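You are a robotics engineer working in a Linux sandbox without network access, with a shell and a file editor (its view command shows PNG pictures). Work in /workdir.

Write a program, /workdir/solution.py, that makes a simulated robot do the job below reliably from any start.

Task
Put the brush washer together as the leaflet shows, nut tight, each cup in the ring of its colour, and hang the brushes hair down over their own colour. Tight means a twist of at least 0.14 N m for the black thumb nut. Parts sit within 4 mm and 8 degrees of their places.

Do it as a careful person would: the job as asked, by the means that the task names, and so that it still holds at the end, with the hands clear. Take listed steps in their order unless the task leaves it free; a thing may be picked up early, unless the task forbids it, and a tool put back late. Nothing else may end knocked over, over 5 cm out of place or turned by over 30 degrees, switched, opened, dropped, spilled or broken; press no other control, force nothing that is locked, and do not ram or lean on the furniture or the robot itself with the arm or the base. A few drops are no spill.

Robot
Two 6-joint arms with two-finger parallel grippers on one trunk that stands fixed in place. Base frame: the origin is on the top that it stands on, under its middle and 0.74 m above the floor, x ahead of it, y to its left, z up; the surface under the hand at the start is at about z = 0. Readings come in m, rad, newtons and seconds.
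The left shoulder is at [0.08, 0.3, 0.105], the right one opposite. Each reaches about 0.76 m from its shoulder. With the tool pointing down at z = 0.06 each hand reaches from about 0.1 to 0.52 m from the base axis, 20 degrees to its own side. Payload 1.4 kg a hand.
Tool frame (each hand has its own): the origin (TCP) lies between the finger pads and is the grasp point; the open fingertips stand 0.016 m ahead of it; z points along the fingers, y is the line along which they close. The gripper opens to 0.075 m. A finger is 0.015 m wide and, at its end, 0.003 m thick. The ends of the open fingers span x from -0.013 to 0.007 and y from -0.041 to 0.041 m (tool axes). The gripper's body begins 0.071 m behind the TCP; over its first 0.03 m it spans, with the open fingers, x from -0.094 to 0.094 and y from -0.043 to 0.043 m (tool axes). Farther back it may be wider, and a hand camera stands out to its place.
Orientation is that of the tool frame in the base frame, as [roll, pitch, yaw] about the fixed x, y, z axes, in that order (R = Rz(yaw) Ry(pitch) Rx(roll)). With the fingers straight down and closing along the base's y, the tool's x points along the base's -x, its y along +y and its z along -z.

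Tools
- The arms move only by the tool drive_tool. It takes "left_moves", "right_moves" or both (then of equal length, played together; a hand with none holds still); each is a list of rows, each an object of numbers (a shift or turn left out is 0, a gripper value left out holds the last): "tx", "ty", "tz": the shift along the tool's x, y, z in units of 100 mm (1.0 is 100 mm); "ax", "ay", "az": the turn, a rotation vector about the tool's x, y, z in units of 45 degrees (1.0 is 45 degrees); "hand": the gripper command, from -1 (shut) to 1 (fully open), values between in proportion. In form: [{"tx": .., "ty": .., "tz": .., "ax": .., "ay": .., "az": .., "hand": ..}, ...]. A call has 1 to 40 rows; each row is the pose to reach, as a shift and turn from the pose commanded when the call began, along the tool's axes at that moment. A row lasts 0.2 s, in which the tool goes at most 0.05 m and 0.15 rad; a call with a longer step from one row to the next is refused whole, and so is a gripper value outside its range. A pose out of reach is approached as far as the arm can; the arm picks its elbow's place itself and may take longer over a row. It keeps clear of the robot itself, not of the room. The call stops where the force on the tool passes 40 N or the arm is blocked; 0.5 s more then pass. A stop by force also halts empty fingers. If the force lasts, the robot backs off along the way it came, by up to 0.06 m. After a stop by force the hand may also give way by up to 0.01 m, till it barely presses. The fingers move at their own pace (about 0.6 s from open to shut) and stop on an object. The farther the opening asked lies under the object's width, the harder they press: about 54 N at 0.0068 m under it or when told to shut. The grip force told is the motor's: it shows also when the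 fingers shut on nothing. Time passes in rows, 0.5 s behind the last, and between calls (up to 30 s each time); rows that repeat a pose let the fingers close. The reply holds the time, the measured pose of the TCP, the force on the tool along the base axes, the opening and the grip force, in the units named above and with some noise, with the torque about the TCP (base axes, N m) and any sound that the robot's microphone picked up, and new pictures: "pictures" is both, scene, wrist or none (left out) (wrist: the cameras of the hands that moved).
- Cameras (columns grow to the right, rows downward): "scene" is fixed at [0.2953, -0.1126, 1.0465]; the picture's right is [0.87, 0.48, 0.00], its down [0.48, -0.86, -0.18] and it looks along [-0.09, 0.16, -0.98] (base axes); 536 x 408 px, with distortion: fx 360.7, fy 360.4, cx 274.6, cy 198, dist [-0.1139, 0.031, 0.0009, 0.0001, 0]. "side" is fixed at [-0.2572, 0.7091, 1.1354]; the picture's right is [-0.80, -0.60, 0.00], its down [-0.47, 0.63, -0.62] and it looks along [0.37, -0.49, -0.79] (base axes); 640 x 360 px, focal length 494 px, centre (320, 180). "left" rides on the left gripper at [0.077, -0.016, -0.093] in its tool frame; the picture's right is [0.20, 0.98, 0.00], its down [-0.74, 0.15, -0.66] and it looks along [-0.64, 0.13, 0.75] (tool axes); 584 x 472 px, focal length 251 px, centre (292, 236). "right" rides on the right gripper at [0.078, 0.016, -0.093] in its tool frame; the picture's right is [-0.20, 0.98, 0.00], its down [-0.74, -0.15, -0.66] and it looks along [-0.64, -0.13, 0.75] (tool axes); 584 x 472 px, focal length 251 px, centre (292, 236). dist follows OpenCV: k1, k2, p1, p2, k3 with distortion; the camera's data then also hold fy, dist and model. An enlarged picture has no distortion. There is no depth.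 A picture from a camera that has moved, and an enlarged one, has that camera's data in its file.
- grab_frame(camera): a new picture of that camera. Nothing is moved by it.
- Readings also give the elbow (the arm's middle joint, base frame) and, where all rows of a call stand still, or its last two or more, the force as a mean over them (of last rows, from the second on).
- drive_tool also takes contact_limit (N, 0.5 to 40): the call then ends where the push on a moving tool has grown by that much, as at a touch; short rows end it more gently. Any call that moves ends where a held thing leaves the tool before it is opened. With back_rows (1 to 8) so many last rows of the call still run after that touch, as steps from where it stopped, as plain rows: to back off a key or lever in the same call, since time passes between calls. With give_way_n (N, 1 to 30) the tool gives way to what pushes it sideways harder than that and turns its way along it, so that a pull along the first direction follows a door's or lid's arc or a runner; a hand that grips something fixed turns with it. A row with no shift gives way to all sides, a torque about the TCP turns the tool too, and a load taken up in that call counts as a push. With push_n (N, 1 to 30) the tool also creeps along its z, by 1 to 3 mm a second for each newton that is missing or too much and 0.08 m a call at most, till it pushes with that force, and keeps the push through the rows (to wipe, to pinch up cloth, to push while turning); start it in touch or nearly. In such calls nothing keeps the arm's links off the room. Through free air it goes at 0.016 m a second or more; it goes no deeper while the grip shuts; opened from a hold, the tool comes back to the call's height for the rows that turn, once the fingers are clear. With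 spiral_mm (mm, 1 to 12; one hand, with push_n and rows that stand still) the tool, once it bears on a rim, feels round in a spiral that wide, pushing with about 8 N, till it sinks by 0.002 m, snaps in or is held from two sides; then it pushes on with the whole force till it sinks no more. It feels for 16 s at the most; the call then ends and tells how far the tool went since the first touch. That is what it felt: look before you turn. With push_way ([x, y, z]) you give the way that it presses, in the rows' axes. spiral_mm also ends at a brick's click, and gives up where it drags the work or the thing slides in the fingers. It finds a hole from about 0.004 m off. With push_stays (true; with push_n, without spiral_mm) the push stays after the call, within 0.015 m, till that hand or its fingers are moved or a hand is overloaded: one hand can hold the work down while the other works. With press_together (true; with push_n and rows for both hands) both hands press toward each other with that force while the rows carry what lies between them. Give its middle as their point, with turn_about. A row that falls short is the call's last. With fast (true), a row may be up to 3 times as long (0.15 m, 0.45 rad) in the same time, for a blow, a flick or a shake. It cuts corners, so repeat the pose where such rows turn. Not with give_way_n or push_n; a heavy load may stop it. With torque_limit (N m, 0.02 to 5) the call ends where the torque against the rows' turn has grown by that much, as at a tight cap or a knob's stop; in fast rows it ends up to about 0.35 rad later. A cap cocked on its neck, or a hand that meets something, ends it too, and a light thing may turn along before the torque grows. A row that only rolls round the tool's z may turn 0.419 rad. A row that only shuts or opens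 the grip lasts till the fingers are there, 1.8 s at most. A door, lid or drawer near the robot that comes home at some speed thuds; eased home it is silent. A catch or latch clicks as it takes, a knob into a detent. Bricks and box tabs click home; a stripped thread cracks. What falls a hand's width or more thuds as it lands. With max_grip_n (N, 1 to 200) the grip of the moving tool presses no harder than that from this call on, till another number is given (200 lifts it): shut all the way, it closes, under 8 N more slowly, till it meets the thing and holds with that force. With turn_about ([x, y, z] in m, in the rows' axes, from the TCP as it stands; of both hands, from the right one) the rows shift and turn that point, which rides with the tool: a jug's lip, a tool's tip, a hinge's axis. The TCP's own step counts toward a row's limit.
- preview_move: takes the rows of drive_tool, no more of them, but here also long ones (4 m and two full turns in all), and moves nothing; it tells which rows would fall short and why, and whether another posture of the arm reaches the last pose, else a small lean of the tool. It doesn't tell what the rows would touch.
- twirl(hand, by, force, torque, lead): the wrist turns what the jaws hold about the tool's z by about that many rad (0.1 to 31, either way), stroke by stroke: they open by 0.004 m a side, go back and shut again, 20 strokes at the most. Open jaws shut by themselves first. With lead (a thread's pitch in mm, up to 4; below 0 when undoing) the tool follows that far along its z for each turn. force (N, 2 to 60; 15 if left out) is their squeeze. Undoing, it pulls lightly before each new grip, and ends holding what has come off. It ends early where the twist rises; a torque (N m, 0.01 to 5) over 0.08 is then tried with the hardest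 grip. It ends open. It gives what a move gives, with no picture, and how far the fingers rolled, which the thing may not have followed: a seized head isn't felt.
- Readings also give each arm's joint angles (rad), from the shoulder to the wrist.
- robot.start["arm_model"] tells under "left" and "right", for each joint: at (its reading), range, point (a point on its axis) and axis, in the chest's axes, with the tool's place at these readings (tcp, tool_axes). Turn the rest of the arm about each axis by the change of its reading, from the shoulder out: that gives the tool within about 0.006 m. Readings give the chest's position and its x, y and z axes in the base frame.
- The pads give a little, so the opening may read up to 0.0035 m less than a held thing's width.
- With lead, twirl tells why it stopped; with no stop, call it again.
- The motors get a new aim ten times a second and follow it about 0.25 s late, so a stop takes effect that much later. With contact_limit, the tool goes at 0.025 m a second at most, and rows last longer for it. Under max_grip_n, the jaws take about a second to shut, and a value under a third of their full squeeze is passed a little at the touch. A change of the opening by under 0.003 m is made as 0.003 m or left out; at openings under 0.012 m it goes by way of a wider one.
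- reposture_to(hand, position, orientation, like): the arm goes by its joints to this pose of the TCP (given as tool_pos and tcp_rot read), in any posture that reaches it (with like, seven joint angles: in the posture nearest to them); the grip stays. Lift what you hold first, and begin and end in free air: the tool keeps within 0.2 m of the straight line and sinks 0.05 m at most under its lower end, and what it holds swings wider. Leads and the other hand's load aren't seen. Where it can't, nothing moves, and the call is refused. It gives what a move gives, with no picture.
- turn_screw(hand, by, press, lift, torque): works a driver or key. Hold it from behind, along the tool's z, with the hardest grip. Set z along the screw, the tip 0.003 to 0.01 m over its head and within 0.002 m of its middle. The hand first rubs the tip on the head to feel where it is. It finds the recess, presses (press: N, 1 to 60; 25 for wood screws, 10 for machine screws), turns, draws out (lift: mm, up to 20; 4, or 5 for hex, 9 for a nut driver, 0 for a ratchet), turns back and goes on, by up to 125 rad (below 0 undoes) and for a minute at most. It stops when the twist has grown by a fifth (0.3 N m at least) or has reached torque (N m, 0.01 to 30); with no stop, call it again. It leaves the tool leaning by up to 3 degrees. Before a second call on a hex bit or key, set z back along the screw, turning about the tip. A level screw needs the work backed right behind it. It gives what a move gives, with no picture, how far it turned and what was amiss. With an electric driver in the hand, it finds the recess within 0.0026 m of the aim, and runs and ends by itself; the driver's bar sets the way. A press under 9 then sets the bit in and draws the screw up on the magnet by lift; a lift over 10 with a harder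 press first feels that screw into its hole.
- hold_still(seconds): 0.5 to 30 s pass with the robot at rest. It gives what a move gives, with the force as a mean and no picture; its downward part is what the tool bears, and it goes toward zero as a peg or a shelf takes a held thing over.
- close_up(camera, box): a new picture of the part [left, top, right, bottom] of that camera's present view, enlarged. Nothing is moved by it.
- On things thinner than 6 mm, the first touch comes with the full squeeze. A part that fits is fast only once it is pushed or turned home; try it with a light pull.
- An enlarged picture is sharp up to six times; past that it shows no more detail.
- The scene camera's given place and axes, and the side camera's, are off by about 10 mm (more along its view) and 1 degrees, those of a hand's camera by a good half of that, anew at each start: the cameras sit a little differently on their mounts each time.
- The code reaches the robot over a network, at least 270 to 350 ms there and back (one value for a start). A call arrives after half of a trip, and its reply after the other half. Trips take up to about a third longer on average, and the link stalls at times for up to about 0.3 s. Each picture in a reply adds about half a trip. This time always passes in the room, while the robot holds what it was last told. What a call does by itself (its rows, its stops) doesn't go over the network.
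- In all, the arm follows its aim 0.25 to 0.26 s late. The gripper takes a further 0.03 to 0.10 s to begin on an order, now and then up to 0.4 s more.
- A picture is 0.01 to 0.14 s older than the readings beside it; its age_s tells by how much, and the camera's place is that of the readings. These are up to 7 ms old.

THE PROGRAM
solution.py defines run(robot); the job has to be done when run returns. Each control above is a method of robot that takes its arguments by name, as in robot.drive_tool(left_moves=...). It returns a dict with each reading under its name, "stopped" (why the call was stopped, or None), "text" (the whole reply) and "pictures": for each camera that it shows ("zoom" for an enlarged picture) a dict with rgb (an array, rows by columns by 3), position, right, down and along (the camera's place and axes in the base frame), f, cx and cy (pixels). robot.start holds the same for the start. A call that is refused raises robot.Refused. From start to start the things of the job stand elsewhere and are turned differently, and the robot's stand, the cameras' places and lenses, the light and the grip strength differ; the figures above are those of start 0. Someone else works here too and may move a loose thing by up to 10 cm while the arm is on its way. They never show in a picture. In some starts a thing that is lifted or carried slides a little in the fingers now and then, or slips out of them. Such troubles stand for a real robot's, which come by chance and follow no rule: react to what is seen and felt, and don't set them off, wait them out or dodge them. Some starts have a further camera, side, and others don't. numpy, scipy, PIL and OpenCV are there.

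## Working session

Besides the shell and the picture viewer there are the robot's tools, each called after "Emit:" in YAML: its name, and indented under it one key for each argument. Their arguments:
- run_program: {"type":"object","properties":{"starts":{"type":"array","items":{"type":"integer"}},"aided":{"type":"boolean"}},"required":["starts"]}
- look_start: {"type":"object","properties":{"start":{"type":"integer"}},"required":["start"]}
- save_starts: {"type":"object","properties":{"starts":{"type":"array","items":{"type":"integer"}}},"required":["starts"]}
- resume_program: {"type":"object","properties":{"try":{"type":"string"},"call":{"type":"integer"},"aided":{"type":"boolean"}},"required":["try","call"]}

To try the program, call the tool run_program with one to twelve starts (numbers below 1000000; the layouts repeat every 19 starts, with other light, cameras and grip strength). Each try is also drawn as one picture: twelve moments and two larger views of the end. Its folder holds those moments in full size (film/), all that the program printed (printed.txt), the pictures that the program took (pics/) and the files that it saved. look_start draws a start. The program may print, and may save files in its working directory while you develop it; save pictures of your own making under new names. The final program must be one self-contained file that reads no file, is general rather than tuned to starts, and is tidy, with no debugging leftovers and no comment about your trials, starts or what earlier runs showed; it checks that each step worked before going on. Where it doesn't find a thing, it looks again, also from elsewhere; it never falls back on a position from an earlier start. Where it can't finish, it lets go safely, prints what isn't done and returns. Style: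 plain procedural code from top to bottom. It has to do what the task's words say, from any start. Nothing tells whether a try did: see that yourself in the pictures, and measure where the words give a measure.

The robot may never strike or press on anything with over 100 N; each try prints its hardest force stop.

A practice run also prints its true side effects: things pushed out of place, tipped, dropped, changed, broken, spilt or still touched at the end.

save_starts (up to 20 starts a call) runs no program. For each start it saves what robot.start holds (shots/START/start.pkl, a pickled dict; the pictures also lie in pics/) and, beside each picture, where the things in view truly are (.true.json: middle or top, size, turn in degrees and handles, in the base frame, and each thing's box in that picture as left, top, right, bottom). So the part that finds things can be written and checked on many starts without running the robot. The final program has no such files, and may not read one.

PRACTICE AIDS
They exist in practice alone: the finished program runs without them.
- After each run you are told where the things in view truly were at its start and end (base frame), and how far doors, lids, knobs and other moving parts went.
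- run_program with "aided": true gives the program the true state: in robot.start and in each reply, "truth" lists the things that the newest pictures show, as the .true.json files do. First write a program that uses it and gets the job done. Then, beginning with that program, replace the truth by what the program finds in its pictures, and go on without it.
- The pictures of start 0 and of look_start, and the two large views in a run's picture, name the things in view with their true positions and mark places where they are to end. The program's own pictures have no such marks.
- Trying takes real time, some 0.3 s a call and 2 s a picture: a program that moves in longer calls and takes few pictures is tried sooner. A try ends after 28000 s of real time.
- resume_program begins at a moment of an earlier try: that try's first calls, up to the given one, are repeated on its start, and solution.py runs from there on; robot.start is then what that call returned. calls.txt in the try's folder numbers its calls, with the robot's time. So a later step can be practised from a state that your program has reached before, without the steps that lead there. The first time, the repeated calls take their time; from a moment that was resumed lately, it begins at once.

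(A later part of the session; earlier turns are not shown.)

```bash
cd /workdir; ls -la . src dev; wc -l src/*; cat src/1_head.py
```

```text
.:
total 52
drwxr-xr-x  9 agent agent  4096 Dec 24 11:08 .
drwxr-xr-x 22 root  root   4096 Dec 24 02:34 ..
drwxr-xr-x  2 agent agent  4096 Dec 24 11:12 dev
drwxr-xr-x  2 agent agent  4096 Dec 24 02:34 pics
drwxr-xr-x 21 agent agent  4096 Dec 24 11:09 runs
drwxr-xr-x 21 agent agent  4096 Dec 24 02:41 shots
-rw-r--r--  1 agent agent 10688 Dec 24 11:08 solution.py
drwxr-xr-x  2 agent agent  4096 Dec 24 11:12 src
drwxr-xr-x  3 agent agent  4096 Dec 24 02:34 start0
drwxr-xr-x  2 agent agent  4096 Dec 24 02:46 view

dev:
total 2048
drwxr-xr-x 2 agent agent    4096 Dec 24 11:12 .
drwxr-xr-x 9 agent agent    4096 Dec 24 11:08 ..
-rw-r--r-- 1 agent agent    5363 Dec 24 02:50 base0.py
-rw-r--r-- 1 agent agent 1977440 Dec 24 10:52 cal008.pkl
-rw-r--r-- 1 agent agent     168 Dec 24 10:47 dog.py
-rw-r--r-- 1 agent agent    1748 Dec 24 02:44 e1.py
-rw-r--r-- 1 agent agent    2574 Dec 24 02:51 e2.py
-rw-r--r-- 1 agent agent    1585 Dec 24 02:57 e3.py
-rw-r--r-- 1 agent agent    1636 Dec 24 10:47 e4.py
-rw-r--r-- 1 agent agent    1724 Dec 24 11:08 e5.py
-rw-r--r-- 1 agent agent     773 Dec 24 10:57 f1.py
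-rw-r--r-- 1 agent agent     866 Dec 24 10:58 f2.py
-rw-r--r-- 1 agent agent     803 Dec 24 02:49 g1.py
-rw-r--r-- 1 agent agent    1316 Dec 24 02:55 g2.py
-rw-r--r-- 1 agent agent    1665 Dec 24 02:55 g3.py
-rw-r--r-- 1 agent agent    1843 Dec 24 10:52 g4.py
-rw-r--r-- 1 agent agent    1873 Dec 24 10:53 g5.py
-rw-r--r-- 1 agent agent    1481 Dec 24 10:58 g6.py
-rw-r--r-- 1 agent agent    3491 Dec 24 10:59 g7.py
-rw-r--r-- 1 agent agent    2448 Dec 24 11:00 g8.py
-rw-r--r-- 1 agent agent   10370 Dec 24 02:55 geo.py
-rw-r--r-- 1 agent agent    1802 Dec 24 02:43 kin.py
-rw-r--r-- 1 agent agent    1345 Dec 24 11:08 mock.py
-rw-r--r-- 1 agent agent     861 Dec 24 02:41 mont.py
-rw-r--r-- 1 agent agent    2815 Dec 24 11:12 p1.py
-rw-r--r-- 1 agent agent     924 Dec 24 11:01 r1.py
-rw-r--r-- 1 agent agent    1397 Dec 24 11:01 t1.py

src:
total 36
drwxr-xr-x 2 agent agent 4096 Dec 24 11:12 .
drwxr-xr-x 9 agent agent 4096 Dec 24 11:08 ..
-rw-r--r-- 1 agent agent 2700 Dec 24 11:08 1_head.py
-rw-r--r-- 1 agent agent 6950 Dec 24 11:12 2_arm.py
-rw-r--r-- 1 agent agent 8825 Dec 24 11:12 3_room.py
-rw-r--r-- 1 agent agent 4014 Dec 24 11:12 5_plan.py
   86 src/1_head.py
  156 src/2_arm.py
  188 src/3_room.py
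   87 src/5_plan.py
  517 total
"""Put the brush washer together and hang the brushes.

Things are found by fitting their outlines to pictures: first with the scene
camera, then from close by with a hand's camera. Each arm is calibrated on its
own fingers and on the washer's base. Lengths are in m and angles in rad,
except in the tables of shapes, which are in mm. Poses are 4 x 4 matrices.
"""
import cv2
import numpy as np
from scipy.optimize import least_squares
from scipy.spatial.transform import Rotation

MM = 1e-3
DEG = np.pi / 180
UP = np.array([0.0, 0.0, 1.0])
HANDS = ("left", "right")
COLOURS = ("blue", "red", "yellow")

CELL = {}    # the robot, its scene camera and the random numbers of the planner
ARMS = {}    # for each hand: calibration, joint angles, opening and what it holds
THINGS = {}  # for each thing: kind, colour, pose and, once fitted in, its seat on the base


class Trouble(Exception):
    """A step did not work as planned."""


# ---------------------------------------------------------------- geometry

def frame(R=np.eye(3), p=np.zeros(3)):
    """Pose from a rotation and a position; either may be a stack."""
    R, p = np.asarray(R), np.asarray(p)
    T = np.zeros(np.broadcast_shapes(R.shape[:-2], p.shape[:-1]) + (4, 4))
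    T[..., :3, :3], T[..., :3, 3], T[..., 3, 3] = R, p, 1
    return T


def spin(axis, angle):
    """Rotation about the x, y or z axis (0, 1, 2)."""
    i, j = (axis + 1) % 3, (axis + 2) % 3
    R = np.zeros(np.shape(angle) + (3, 3))
    R[..., axis, axis] = 1
    R[..., i, i] = R[..., j, j] = np.cos(angle)
    R[..., j, i], R[..., i, j] = np.sin(angle), -np.sin(angle)
    return R


def nudge(x):
    """Pose from a shift and a rotation vector."""
    x = np.asarray(x, float)
    return frame(Rotation.from_rotvec(x[..., 3:]).as_matrix(), x[..., :3])


def gap(A, B):
    """Shift and rotation vector that lead from pose A to pose B, in A's axes."""
    D = np.linalg.inv(A) @ B
    return np.concatenate([D[..., :3, 3], Rotation.from_matrix(D[..., :3, :3]).as_rotvec()], -1)


def carry(T, points):
    """Points given in the frame T, in the frame that T is given in."""
    return np.asarray(points) @ T[:3, :3].T + T[:3, 3]


def shifted(T, shift):
    return frame(p=shift) @ T


def pointing_down(yaw, tilt):
    """Tool axes with the fingers down, tilted away from the hand's camera."""
    return spin(2, yaw) @ np.diag([-1.0, 1.0, -1.0]) @ spin(1, -np.asarray(tilt))


def length(v):
    return np.linalg.norm(v, axis=-1)


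def heading(v):
    return np.arctan2(v[..., 1], v[..., 0])


def grid_of(*axes):
    """All combinations of the given values, one to a row."""
    return np.stack(np.meshgrid(*axes, indexing="ij"), -1).reshape(-1, len(axes))
```

```bash
cd /workdir; cat src/2_arm.py
```

```text
# ---------------------------------------------------------------- arm

SHOULDERS = {"left": np.array([0.06, 0.3, 0.105]), "right": np.array([0.06, -0.3, 0.105])}
LOWEST = np.array([-2.5, -1.536, 0.035, -1.536, -1.536, -2.059])
HIGHEST = np.array([2.5, 2.059, 3.054, 1.536, 1.536, 2.059])
FRICTION = np.array([4, 8, 8, 5, 8, 6]) * 1e-3  # how far each joint trails its command
READY = np.array([0, 0.45, 1.3, 1.4, 0, 0])
RESTS = {"left": np.array([1.5, -0.35, 1.75, 1.25, 0, 0]),
         "right": np.array([-0.9, -0.35, 1.75, 1.25, 0, 0])}
MOUNTS = {"left": nudge([0.07751, -0.0161, -0.09337, -0.59918, -0.48836, 1.30371]),
          "right": nudge([0.0776, 0.01614, -0.09269, -0.51459, -0.63262, 1.68974])}
WIDEST = 0.075


def links(q):
    """Frames of upper arm, forearm, wrist and tool, from the shoulder's axis."""
    swing, shoulder, elbow, pitch, yaw, roll = np.moveaxis(np.asarray(q), -1, 0)
    upper = frame(spin(2, swing)) @ frame(spin(1, shoulder), [0.02, 0, 0])
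    fore = upper @ frame(spin(1, elbow - np.pi / 2), [0, 0, 0.264])
    wrist = fore @ frame(spin(1, pitch), [0.245, 0, 0.06])
    hand = wrist @ frame(spin(2, yaw) @ spin(1, np.pi / 2) @ spin(2, roll), [0.074, 0, 0])
    return upper, fore, wrist, hand @ frame(p=[0.044, 0, 0.1663])


def angles(T):
    """Joint angles for a tool pose from the shoulder's axis; NaN out of reach."""
    W = T[..., :3, 3] - 0.1663 * T[..., :3, 2] - 0.044 * T[..., :3, 0]
    swing = heading(W)
    R = spin(2, -swing) @ T[..., :3, :3]
    yaw = np.arcsin(np.clip(R[..., 1, 2], -1, 1))
    slope = (np.arctan2(-R[..., 2, 2], R[..., 0, 2]) + np.pi / 2) % (2 * np.pi) - np.pi / 2
    rest = spin(1, -np.pi / 2) @ spin(2, -yaw) @ spin(1, -slope) @ R
    out = length(W[..., :2]) - 0.02 - 0.074 * np.cos(slope)
    high = W[..., 2] + 0.074 * np.sin(slope)
    a, b, d = 0.264, np.hypot(0.245, 0.06), np.hypot(out, high)
    with np.errstate(invalid="ignore"):
        shoulder = np.arctan2(out, high) - np.arccos((a * a + d * d - b * b) / (2 * a * d))
    fore = np.arctan2(a * np.cos(shoulder) - high, out - a * np.sin(shoulder)) + np.arctan2(0.06, 0.245)
    return np.stack([swing, shoulder, fore - shoulder + np.pi / 2, slope - fore, yaw,
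                     heading(rest[..., :, 0])], -1)


def tool_pose(hand, q=None):
    """Where the tool truly is at these joint readings (the present ones if left out)."""
    arm = ARMS[hand]
    return shifted(links((arm["q"] if q is None else q) + arm["offsets"])[3], arm["origin"])


def joints_for(hand, T):
    """The joint readings at which the tool truly has this pose."""
    return angles(shifted(T, -ARMS[hand]["origin"])) - ARMS[hand]["offsets"]


def joint_room(q):
    """Angle to the nearest joint limit."""
    return np.nan_to_num(np.minimum(q - LOWEST, HIGHEST - q).min(-1), nan=-1)


def take_readings(reply):
    for hand in HANDS:
        R = Rotation.from_euler("xyz", reply[hand + "_tcp_rot"]).as_matrix()
        ARMS[hand]["q"] = angles(frame(R, reply[hand + "_tool_pos"] - SHOULDERS[hand]))
        ARMS[hand]["width"] = reply[hand + "_width"]
        ARMS[hand]["posture"] = list(reply[hand + "_joint angles"])
    return reply


def forget_aim(hand):
    """After a stop the commanded pose lies about where the tool has got to."""
    ARMS[hand].update(aim=ARMS[hand]["q"], way=np.zeros(6), aim_known=False)


def drive(hand, aims, opening=None, **limits):
    """Command these joint angles, one set to a row. Returns why it ended early, or None."""
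    arm = ARMS[hand]
    for first in range(0, len(aims), 40):
        part = np.clip(aims[first:first + 40], LOWEST, HIGHEST)
        steps = gap(links(arm["aim"])[3], links(part)[3]) / ([0.1] * 3 + [45 * DEG] * 3)
        rows = [dict(zip(("tx", "ty", "tz", "ax", "ay", "az"), step.tolist())) for step in steps]
        if opening is not None:
            rows = [dict(row, hand=float(2 * opening / WIDEST - 1)) for row in rows]
        reply = take_readings(CELL["robot"].drive_tool(**{hand + "_moves": rows}, **limits))
        arm["aim"] = part[-1]
        dev_reply(hand, reply)  #DEV
        if reply["stopped"] or np.abs(arm["aim"] - arm["q"]).max() > 0.06:
            forget_aim(hand)
            return reply["stopped"] or "the arm fell short"
    return None


def follow(hand, path, opening=None, **limits):
    """Move through these joint angles, leading each joint by what its friction holds it back."""
    arm = ARMS[hand]
    aims, last = [], arm["q"]
    for q in path:
        moving = np.abs(q - last) > 0.0015
        arm["way"] = np.where(moving, np.sign(q - last), arm["way"])
        last = np.where(moving, q, last)
        aims.append(q + FRICTION * arm["way"])
    return drive(hand, np.array(aims), opening, **limits)


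def joint_line(a, b, pace=1.0):
    """Joint angles from a to b, in steps that fit into one row each."""
    poses = links(np.linspace(a, b, 21))[3]
    steps = gap(poses[:-1], poses[1:])
    count = 20 * max(length(steps[:, :3]).max() / 0.035, length(steps[:, 3:]).max() / 0.105) / pace
    return np.linspace(a, b, int(count) + 2)[1:]


def straight_line(hand, start, goal, step=0.008):
    """Joint angles that take the tool along a straight line."""
    way = gap(start, goal)
    count = int(max(length(way[:3]) / step, length(way[3:]) / 0.06)) + 1
    return joints_for(hand, start @ nudge(np.outer(np.arange(1, count + 1) / count, way)))


def slide(hand, goal, step=0.008, **limits):
    """Move the tool straight to the goal. Returns why it ended early, or None."""
    path = straight_line(hand, tool_pose(hand), goal, step)
    if joint_room(path).min() < -0.06:
        raise Trouble("the pose is out of reach")
    return follow(hand, path, **limits)


def settle(hand, goal, within, **limits):
    """Slide down to the goal, and come in anew until the readings agree with it."""
    for tries_left in (3, 2, 1, 0):
        stop = slide(hand, goal, 0.006, **limits)
        miss = np.abs(tool_pose(hand)[:3, 3] - goal[:3, 3])
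        if stop or not tries_left or (miss < np.multiply(within, MM)).all():
            return stop
        arm = ARMS[hand]
        arm.update(aim=arm["aim"] + 0.4 * (arm["q"] - joints_for(hand, goal)), aim_known=False)
        slide(hand, shifted(goal, 0.005 * UP), 0.006)


def renew_aim(hand):
    """Command the present pose outright, so that rows count from a known pose again."""
    arm = ARMS[hand]
    q = np.clip(arm["q"], LOWEST + 0.02, HIGHEST - 0.02)
    T = shifted(links(q)[3], SHOULDERS[hand])
    try:
        take_readings(CELL["robot"].reposture_to(
            hand=hand, position=T[:3, 3].tolist(), like=arm["posture"],
            orientation=Rotation.from_matrix(T[:3, :3]).as_euler("xyz").tolist()))
        arm.update(aim=q, aim_known=True)
    except CELL["robot"].Refused:
        forget_aim(hand)


def set_fingers(hand, opening, force=200):
    drive(hand, np.array([ARMS[hand]["aim"]] * 2), opening, max_grip_n=force)
    return ARMS[hand]["width"]
```

```bash
cd /workdir; cat src/3_room.py
```

```text
# ---------------------------------------------------------------- shapes and clearance

def tube(inner, outer, bottom, top, at=np.eye(4)):
    return at, True, np.array([inner, outer, bottom, top]) * MM


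def block(half_x, half_y, bottom, top, at=np.eye(4)):
    return at, False, np.array([half_x, half_y, bottom, top]) * MM


def around(k, radius=0.0):
    """Frame on the k-th of the washer's three spokes."""
    return frame(spin(2, k * 120 * DEG)) @ frame(p=[radius * MM, 0, 0])


LEAFLET_LEAN = frame(spin(1, 30 * DEG))
SOLIDS = {
    "base": [tube(0, 91.6, 0, 12), tube(8.5, 17, 12, 36)] + [tube(28, 32, 12, 18.5, around(k, 52)) for k in range(3)],
    "cup": [tube(25, 27, 0, 45), tube(0, 26, 0, 2)],
    "grid": [tube(0, 22, 0, 7), tube(0, 3, 7, 40), tube(0, 6, 40, 54)],
    "post": [tube(0, 8, 3, 94), tube(0, 6, 94, 111), tube(0, 3, 111, 126)],
    "hanger": [tube(6.5, 16.5, 0, 20)] + [block(13, 9, 0, 9.5, around(k, 28)) for k in range(3)]
    + [block(12, 27, 0, 10, around(k, 52)) for k in range(3)],
    "nut": [tube(3, 13.5, 0, 16)],
    "brush": [tube(0, 4, 10, 24), tube(0, 5, 24, 140), tube(0, 9.5, 71.5, 76.5), tube(0, 3, 140, 170)],
    "leaflet": [block(5, 215, 0, 300, LEAFLET_LEAN)],
}
# Balls (x, y, z, radius) that enclose a thing while it is carried.
BULK = {
    "cup": [[14 * np.cos(a), 14 * np.sin(a), z, 16] for a in np.arange(6) * 60 * DEG for z in (13, 32)],
    "grid": [[15 * np.cos(a), 15 * np.sin(a), 5, 9] for a in np.arange(6) * 60 * DEG] + [[0, 0, 25, 6]],
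    "post": [[0, 0, z, 9] for z in range(8, 125, 11)],
    "hanger": [[*(spin(2, k * 120 * DEG) @ [x, y, 7]), 13] for k in range(3)
               for x, y in ((10, 0), (30, 0), (52, 0), (52, 18), (52, -18))],
    "nut": [[0, 0, 10, 14]],
    "brush": [[0, 0, z, 6] for z in range(5, 170, 8)],
}
# One finger, layer by layer: z, from x, to x, thickness.
FINGER = [(14.5, -6.2, 6.2, 3), (10.5, -10, 6.5, 3.6), (6, -13, 7, 4.2), (1, -17, 7, 4.8), (-4.5, -21, 7.5, 5.4),
          (-11, -25, 8, 6), (-18, -30, 8, 9), (-27, -37, 8, 13), (-38, -53, 8, 17.5), (-50, -76, 9, 23),
          (-62, -94, 12, 27)]
FINGER_BALLS = np.array([[x, t / 2, z, t / 2] for z, a, b, t in FINGER
                         for x in np.linspace(a + t / 2, b - t / 2, int((b - a) / max(t, 5)) + 1)]) * MM
PALM_BALLS = np.array([[x, y, -77, 19] for x in (-78, -53, -28, -4) for y in (-32, -11, 11, 32)]
                      + [[-44, 0, -112, 38], [-44, 0, -140, 38], [-44, 0, -166, 42]]) * MM
LINK_BALLS = [np.array(balls) * MM for balls in (
    [[0, 0, z, 42] for z in (70, 120, 170, 220, 264)],
    [[x, 0, 60, 42] for x in (40, 90, 140, 190)],
    [[0, 0, 0, 50], [35, 0, 40, 42], [74, 0, 60, 44]])]


def hand_balls(hand, opening, camera=True):
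    """Balls that fill the hand, in the tool's frame; the fingers' come first."""
    finger = FINGER_BALLS + [0, opening / 2, 0, 0]
    balls = [finger, finger * [1, -1, 1, 1], PALM_BALLS]
    if camera:
        lens = ARMS[hand]["mount"][:3, 3]
        balls += [np.c_[np.linspace([-0.015, 0, -0.125], lens, 6)[1:], [0.009] * 4 + [0.023]]]
    return np.concatenate(balls)


def placed_balls(T, balls):
    """Balls given in the frame T, or in each of a stack of frames."""
    centres = balls[:, :3] @ np.swapaxes(T[..., :3, :3], -1, -2) + T[..., None, :3, 3]
    return np.concatenate([centres, np.broadcast_to(balls[:, 3:], centres.shape[:-1] + (1,))], -1)


def robot_balls(hand, q, balls):
    """The arm's own balls and the given ones of its hand, in the base frame."""
    frames = [shifted(T, ARMS[hand]["origin"]) for T in links(q + ARMS[hand]["offsets"])]
    return np.concatenate([placed_balls(T, b) for T, b in zip(frames, LINK_BALLS + [balls])], -2)


def solids_of(kind, pose):
    return [(pose @ at, round_, size) for at, round_, size in SOLIDS[kind]]


def fixed_solids():
    """Camera mast, the arms' feet and the rack under the brushes."""
    solids = [tube(0, 58, 0, 80), tube(0, 32, 0, 620, frame(spin(1, -17 * DEG))),
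              block(80, 60, 540, 720, frame(p=[-0.11, 0, 0]))]
    solids += [tube(0, 52, 0, 135, frame(p=SHOULDERS[hand] * [1, 1, 0])) for hand in HANDS]
    return solids + CELL["rack"]


def known_solids(without=()):
    solids = fixed_solids()
    for name, thing in THINGS.items():
        if thing["pose"] is not None and name not in without:
            solids += solids_of(thing["kind"], thing["pose"])
    return solids


def distance_to(solid, points):
    at, round_, (a, b, bottom, top) = solid
    x, y, z = ((points - at[:3, 3]) @ at[:3, :3]).T
    if round_:
        side = np.hypot(x, y) - b
        side = np.maximum(side, a - b - side) if a else side
    else:
        side = outside(np.abs(x) - a, np.abs(y) - b)
    return outside(side, np.maximum(bottom - z, z - top))


def outside(a, b):
    """Distance to a corner, from the distances to its two faces."""
    return np.hypot(np.maximum(a, 0), np.maximum(b, 0)) + np.minimum(np.maximum(a, b), 0)


def clearance(hand, q, opening, load=None, without=()):
    """Least free distance round the arm for each row of q. load: (kind, pose in the tool)."""
    balls = hand_balls(hand, opening)
    if load:
        balls = np.concatenate([balls, placed_balls(load[1], np.array(BULK[load[0]]) * MM)])
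    body = robot_balls(hand, q, balls)
    arm_count = body.shape[1] - len(balls)
    centres, radii = body[..., :3].reshape(-1, 3), body[..., 3].ravel()
    free = np.minimum(centres[:, 2], 0.70 - centres[:, 0]).clip(max=0.08)
    if THINGS["leaflet"]["pose"] is not None:
        others = block(60, 500, 0, 300, THINGS["leaflet"]["pose"] @ frame(p=[0, -0.7, 0]) @ LEAFLET_LEAN
                       @ frame(p=[0.05, 0, 0]))
        free = np.minimum(free, distance_to(others, centres))
    upper_arm = np.tile(np.arange(body.shape[1]) < len(LINK_BALLS[0]), len(body))
    for solid in known_solids(without):
        at, _, size = solid
        offset = centres - at[:3, 3]
        reach = np.hypot(size[:2].max() * 1.5, size[3]) + 0.07
        near = np.flatnonzero((np.einsum("ij,ij->i", offset, offset) < reach ** 2) & ~upper_arm)
        free[near] = np.minimum(free[near], distance_to(solid, centres[near]))
    free = (free - radii).reshape(body.shape[:2]).min(1)
    palm = body[:, arm_count + 2 * len(FINGER_BALLS):, None]
    other = HANDS[1 - HANDS.index(hand)]
    own, beside = body[:, None, :len(LINK_BALLS[0]) + 2], robot_balls(other, ARMS[other]["q"], PALM_BALLS[-3:])
    for a, b in ((palm, own), (body[:, ::3, None], beside + [0, 0, 0, 0.04])):
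        free = np.minimum(free, (length(a[..., :3] - b[..., :3]) - a[..., 3] - b[..., 3]).min((1, 2)) - 0.008)
    return free


def route(hand, goal):
    """Waypoints in joint angles from here to the goal, round everything that is known."""
    arm, rng = ARMS[hand], CELL["rng"]
    load = arm["holds"] and (THINGS[arm["holds"]]["kind"], arm["grip"])
    ends = np.array([arm["q"], goal])
    end_room = clearance(hand, ends, arm["width"], load)

    def free(a, b):
        q = np.linspace(a, b, int(np.abs(b - a).max() / 0.025) + 2)
        needed = (end_room - 0.002 + 0.06 * length(q[:, None] - ends)).min(1).clip(max=0.02)
        return all((clearance(hand, q[k::4], arm["width"], load) > needed[k::4]).all()
                   for k in (0, 2, 1, 3) if k < len(q))

    if free(*ends):
        return [goal]
    trees = [[[ends[0]]], [[ends[1]]]]
    for count in range(500):
        tree, other = trees[count % 2], trees[1 - count % 2]
        target = ends[0] + rng.uniform(-0.2, 1.2) * (goal - ends[0]) + rng.normal([0, -0.25, 0.1, 0, 0, 0], 0.3)
        target = np.clip(target, LOWEST + 0.05, HIGHEST - 0.05)
        branch = min(tree, key=lambda chain: length(chain[-1] - target))
        step = branch[-1] + (target - branch[-1]) * min(1, rng.uniform(0.2, 0.8) / length(target - branch[-1]))
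        if not free(branch[-1], step):
            continue
        tree.append(branch + [step])
        meeting = min(other, key=lambda chain: length(chain[-1] - step))
        if free(step, meeting[-1]):
            path = (tree[-1] + meeting[::-1])[::1 if count % 2 == 0 else -1]
            short, at = [], 0
            while at < len(path) - 1:
                at = next(k for k in range(len(path) - 1, at, -1) if k == at + 1 or free(path[at], path[k]))
                short.append(path[at])
            return short
    raise Trouble("no free way to the pose")


def travel(hand, goal):
    """Go to these joint angles through free air."""
    arm = ARMS[hand]
    if not arm["aim_known"]:
        renew_aim(hand)
    path = [arm["q"]]
    for waypoint in route(hand, goal):
        line = joint_line(path[-1], waypoint, 0.75 if arm["holds"] else 1.0)
        path += [*line, waypoint]
    stop = follow(hand, path[1:])
    if stop:
        raise Trouble(f"the {hand} arm was stopped on its way: {stop}")
```

```bash
cd /workdir; cat src/5_plan.py; cat dev/p1.py
```

```text
# ---------------------------------------------------------------- grasps

# at: place of the grip on the thing's axis; below: how far the fingertips reach under it;
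# width and open: finger opening on the thing and on the way to it; force: squeeze in N;
# depth: how far the thing goes into its seat; turns: its equal turns about its axis.
GRIPS = {
    "cup": dict(at=[35], below=11, width=54, open=75, force=14, depth=7, turns=24),
    "grid": dict(at=[47], below=8, width=12, open=30, force=20, depth=43, turns=24),
    "post": dict(at=[80, 68], below=6, width=18.4, open=38, force=45, depth=24, turns=6),
    "hanger": dict(at=[16.5], below=5, width=33, open=50, force=35, depth=32, turns=3),
    "nut": dict(at=[8], below=6, width=28, open=44, force=25, depth=0, turns=24),
    "brush": dict(at=[94], below=10, width=11, open=24, force=30, depth=71.5, turns=36),
}
HOVER = 0.065


def is_lying(pose):
    return abs(pose[2, 2]) < 0.5


def grasp_poses(kind, pose):
    """Tool poses that hold the thing where it stands or lies, and their tilts."""
    grip = GRIPS[kind]
    if is_lying(pose):
        yaws, tilts = heading(pose[:3, 2]) + np.array([0, np.pi]), np.arange(-35, 46, 5)
    else:
        yaws, tilts = np.arange(24) * 15 * DEG, np.array([0, 8, 16, 24, 32, -12])
    yaw, tilt, at = grid_of(yaws, tilts * DEG, np.array(grip["at"]) * MM).T
    R = pointing_down(yaw, tilt)
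    points = pose[:3, 3] + at[:, None] * pose[:3, 2]
    below = np.minimum(grip["below"] * MM, points[:, 2] - 0.002)
    bite = 0.016 - (below - 0.0062 * np.abs(np.sin(tilt))) / np.cos(tilt)
    return frame(R, points - bite[:, None] * R[:, :, 2]), tilt


def rating(hand, poses, rises, opening, without):
    """How well the hand can work at each pose and at these heights over it; under 0 it cannot."""
    q = np.stack([joints_for(hand, shifted(poses, rise * UP)) for rise in rises])
    score = np.minimum((joint_room(q).min(0) - 0.02) / 0.2, 1)
    for row in q:
        able = np.flatnonzero(score > 0)
        if len(able):
            free = clearance(hand, row[able], opening, without=without)
            score[able] = np.minimum(score[able], 0.1 + free / 0.01)
    return score


def seat_poses(kind, seat, grip):
    """Tool poses that bring the held thing into its seat, one for each equal turn."""
    turns = 1 if is_lying(seat) else GRIPS[kind]["turns"]
    return seat @ frame(spin(2, np.arange(turns) * 2 * np.pi / turns)) @ np.linalg.inv(grip)


def best_seat_pose(hand, name, seat, grip):
    """Best way to set the held thing down: (rating, tool pose)."""
    kind = THINGS[name]["kind"]
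    poses = seat_poses(kind, seat, grip)
    depth = GRIPS[kind]["depth"] * MM if seat[2, 3] > 0.005 and not is_lying(seat) else 0
    score = rating(hand, poses, (0, depth / 2, depth + 0.02), (GRIPS[kind]["width"] + 10) * MM, [name])
    to_middle = THINGS["base"]["pose"][:2, 3] - seat[:2, 3]
    score = np.where(score > 0, score + 0.02 * (1 + poses[:, :2, 0] @ to_middle / 0.3), score)
    return score.max(), poses[score.argmax()]


def best_grasp(name, pose, seat, upright_tool=False):
    """Best way to take a thing from its pose to a seat: (rating, hand, pose in the tool)."""
    kind = THINGS[name]["kind"]
    poses, tilts = grasp_poses(kind, pose)
    best = (0, None, None)
    for hand in HANDS:
        score = rating(hand, poses, (0, 0.025, HOVER), GRIPS[kind]["open"] * MM, [name])
        if not is_lying(pose):
            score -= np.where(upright_tool & (tilts != 0), 9, 0.3 * np.abs(tilts) * score.clip(0))
        tried = set()
        for k in np.argsort(-score):
            if score[k] <= best[0]:
                break
            if tilts[k] in tried and GRIPS[kind]["turns"] > 6 and not is_lying(pose):
                continue
            tried.add(tilts[k])
            grip = np.linalg.inv(poses[k]) @ pose
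            total = score[k] * min(1, best_seat_pose(hand, name, seat, grip)[0])
            if total > best[0]:
                best = (total, hand, grip)
    return best


import json,time,sys
for f in ('1_head','2_arm','3_room','5_plan'): exec(open(f'/workdir/src/{f}.py').read())
np.set_printoptions(precision=2,suppress=True,linewidth=200)
def lying(c,az,half,roll=0): 
    R=spin(2,az)@spin(1,np.pi/2)@spin(2,roll); return frame(R,np.array(c)-half*R[:,2])
def setup(s):
    T=json.load(open(f'/workdir/shots/{s}/pics/000_scene.true.json'))['things']; THINGS.clear(); CELL.update(rack=[],rng=np.random.default_rng(0))
    for cam in ('side','left','right'):
        for t in json.load(open(f'/workdir/shots/{s}/pics/000_{cam}.true.json'))['things']:
            if not any(t['centre']==u['centre'] for u in T): T.append(t)
    for h in HANDS: ARMS[h]=dict(offsets=np.zeros(6),origin=SHOULDERS[h],mount=MOUNTS[h],q=RESTS[h],holds=None,width=.075)
    for t in T:
        kind=[k for k in ('base','cup','grid','post','hanger','nut','brush') if k in t['name']][0]; c=np.array(t['centre']); y=t['yaw']*DEG
        col=[k for k in COLOURS if k in t['name']]; name=(col[0]+' ' if col else '')+kind
        if kind in('grid','brush'): name+=' %d'%(1+sum(n.startswith(name) for n in THINGS))
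        if kind=='post': P=lying(c,y+np.pi,.063,np.pi/2)
        elif kind=='brush': P=lying(c,y-np.pi/2,.085)
        elif kind=='hanger': P=frame(spin(2,y+np.pi/2),np.array(t['handles'][0])*[1,1,0])
        else: P=frame(spin(2,y+np.pi/2),c*[1,1,0])
        THINGS[name]=dict(kind=kind,pose=P,colour=col[0] if col else None)
    LX=[.52,.50,.52,.545,.505,.50,.535,.56,.53,.55,.535,.525]
    THINGS['leaflet']=dict(kind='leaflet',pose=frame(p=[LX[s] if s<12 else .53,0,0]))
    for n,t in THINGS.items():
        if t['kind']=='brush':
            F=frame(spin(2,heading(t['pose'][:3,2])),t['pose'][:3,3]*[1,1,0])
            CELL['rack']+=[block(40,16,0,5,F@frame(p=[.085,0,0]))]+[block(4,16,0,22,F@frame(p=[x,0,0])) for x in (.057,.114)]
def seats():
    S=[(c+' cup',around(k,52)@frame(p=[0,0,.012])) for k,c in enumerate(COLOURS)]+[('grid %d'%(k+1),around(k,52)@frame(p=[0,0,.014])) for k in range(3)]
    S+=[('post',frame(p=[0,0,.012])),('hanger',frame(p=[0,0,.106])),('nut',frame(p=[0,0,.14]))]
    return S+[(f'{c} brush {i+1}',around(k,52)@frame(p=[0,y,.0445])) for k,c in enumerate(COLOURS) for i,y in enumerate((-.015,.015))]
if __name__=='__main__':
  for s in range(19):
    setup(s); out=[]; t0=time.time()
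    for name,seat in seats():
        if name not in THINGS: out.append('   ?    '); continue
        S=THINGS['base']['pose']@seat; P=THINGS[name]['pose']; sc,h,g=best_grasp(name,P,S,name=='nut')
        if h:
            T=P@np.linalg.inv(g); out.append('%s%.2f%+3.0f'%(h[0],sc,np.degrees(np.arcsin(-T[2,0]))))
        else: out.append('--------')
        THINGS[name]['pose']=S if name!='nut' else shifted(S,-.014*UP)
    print('%2d'%s,' '.join(out),'%.1f'%(time.time()-t0))
```

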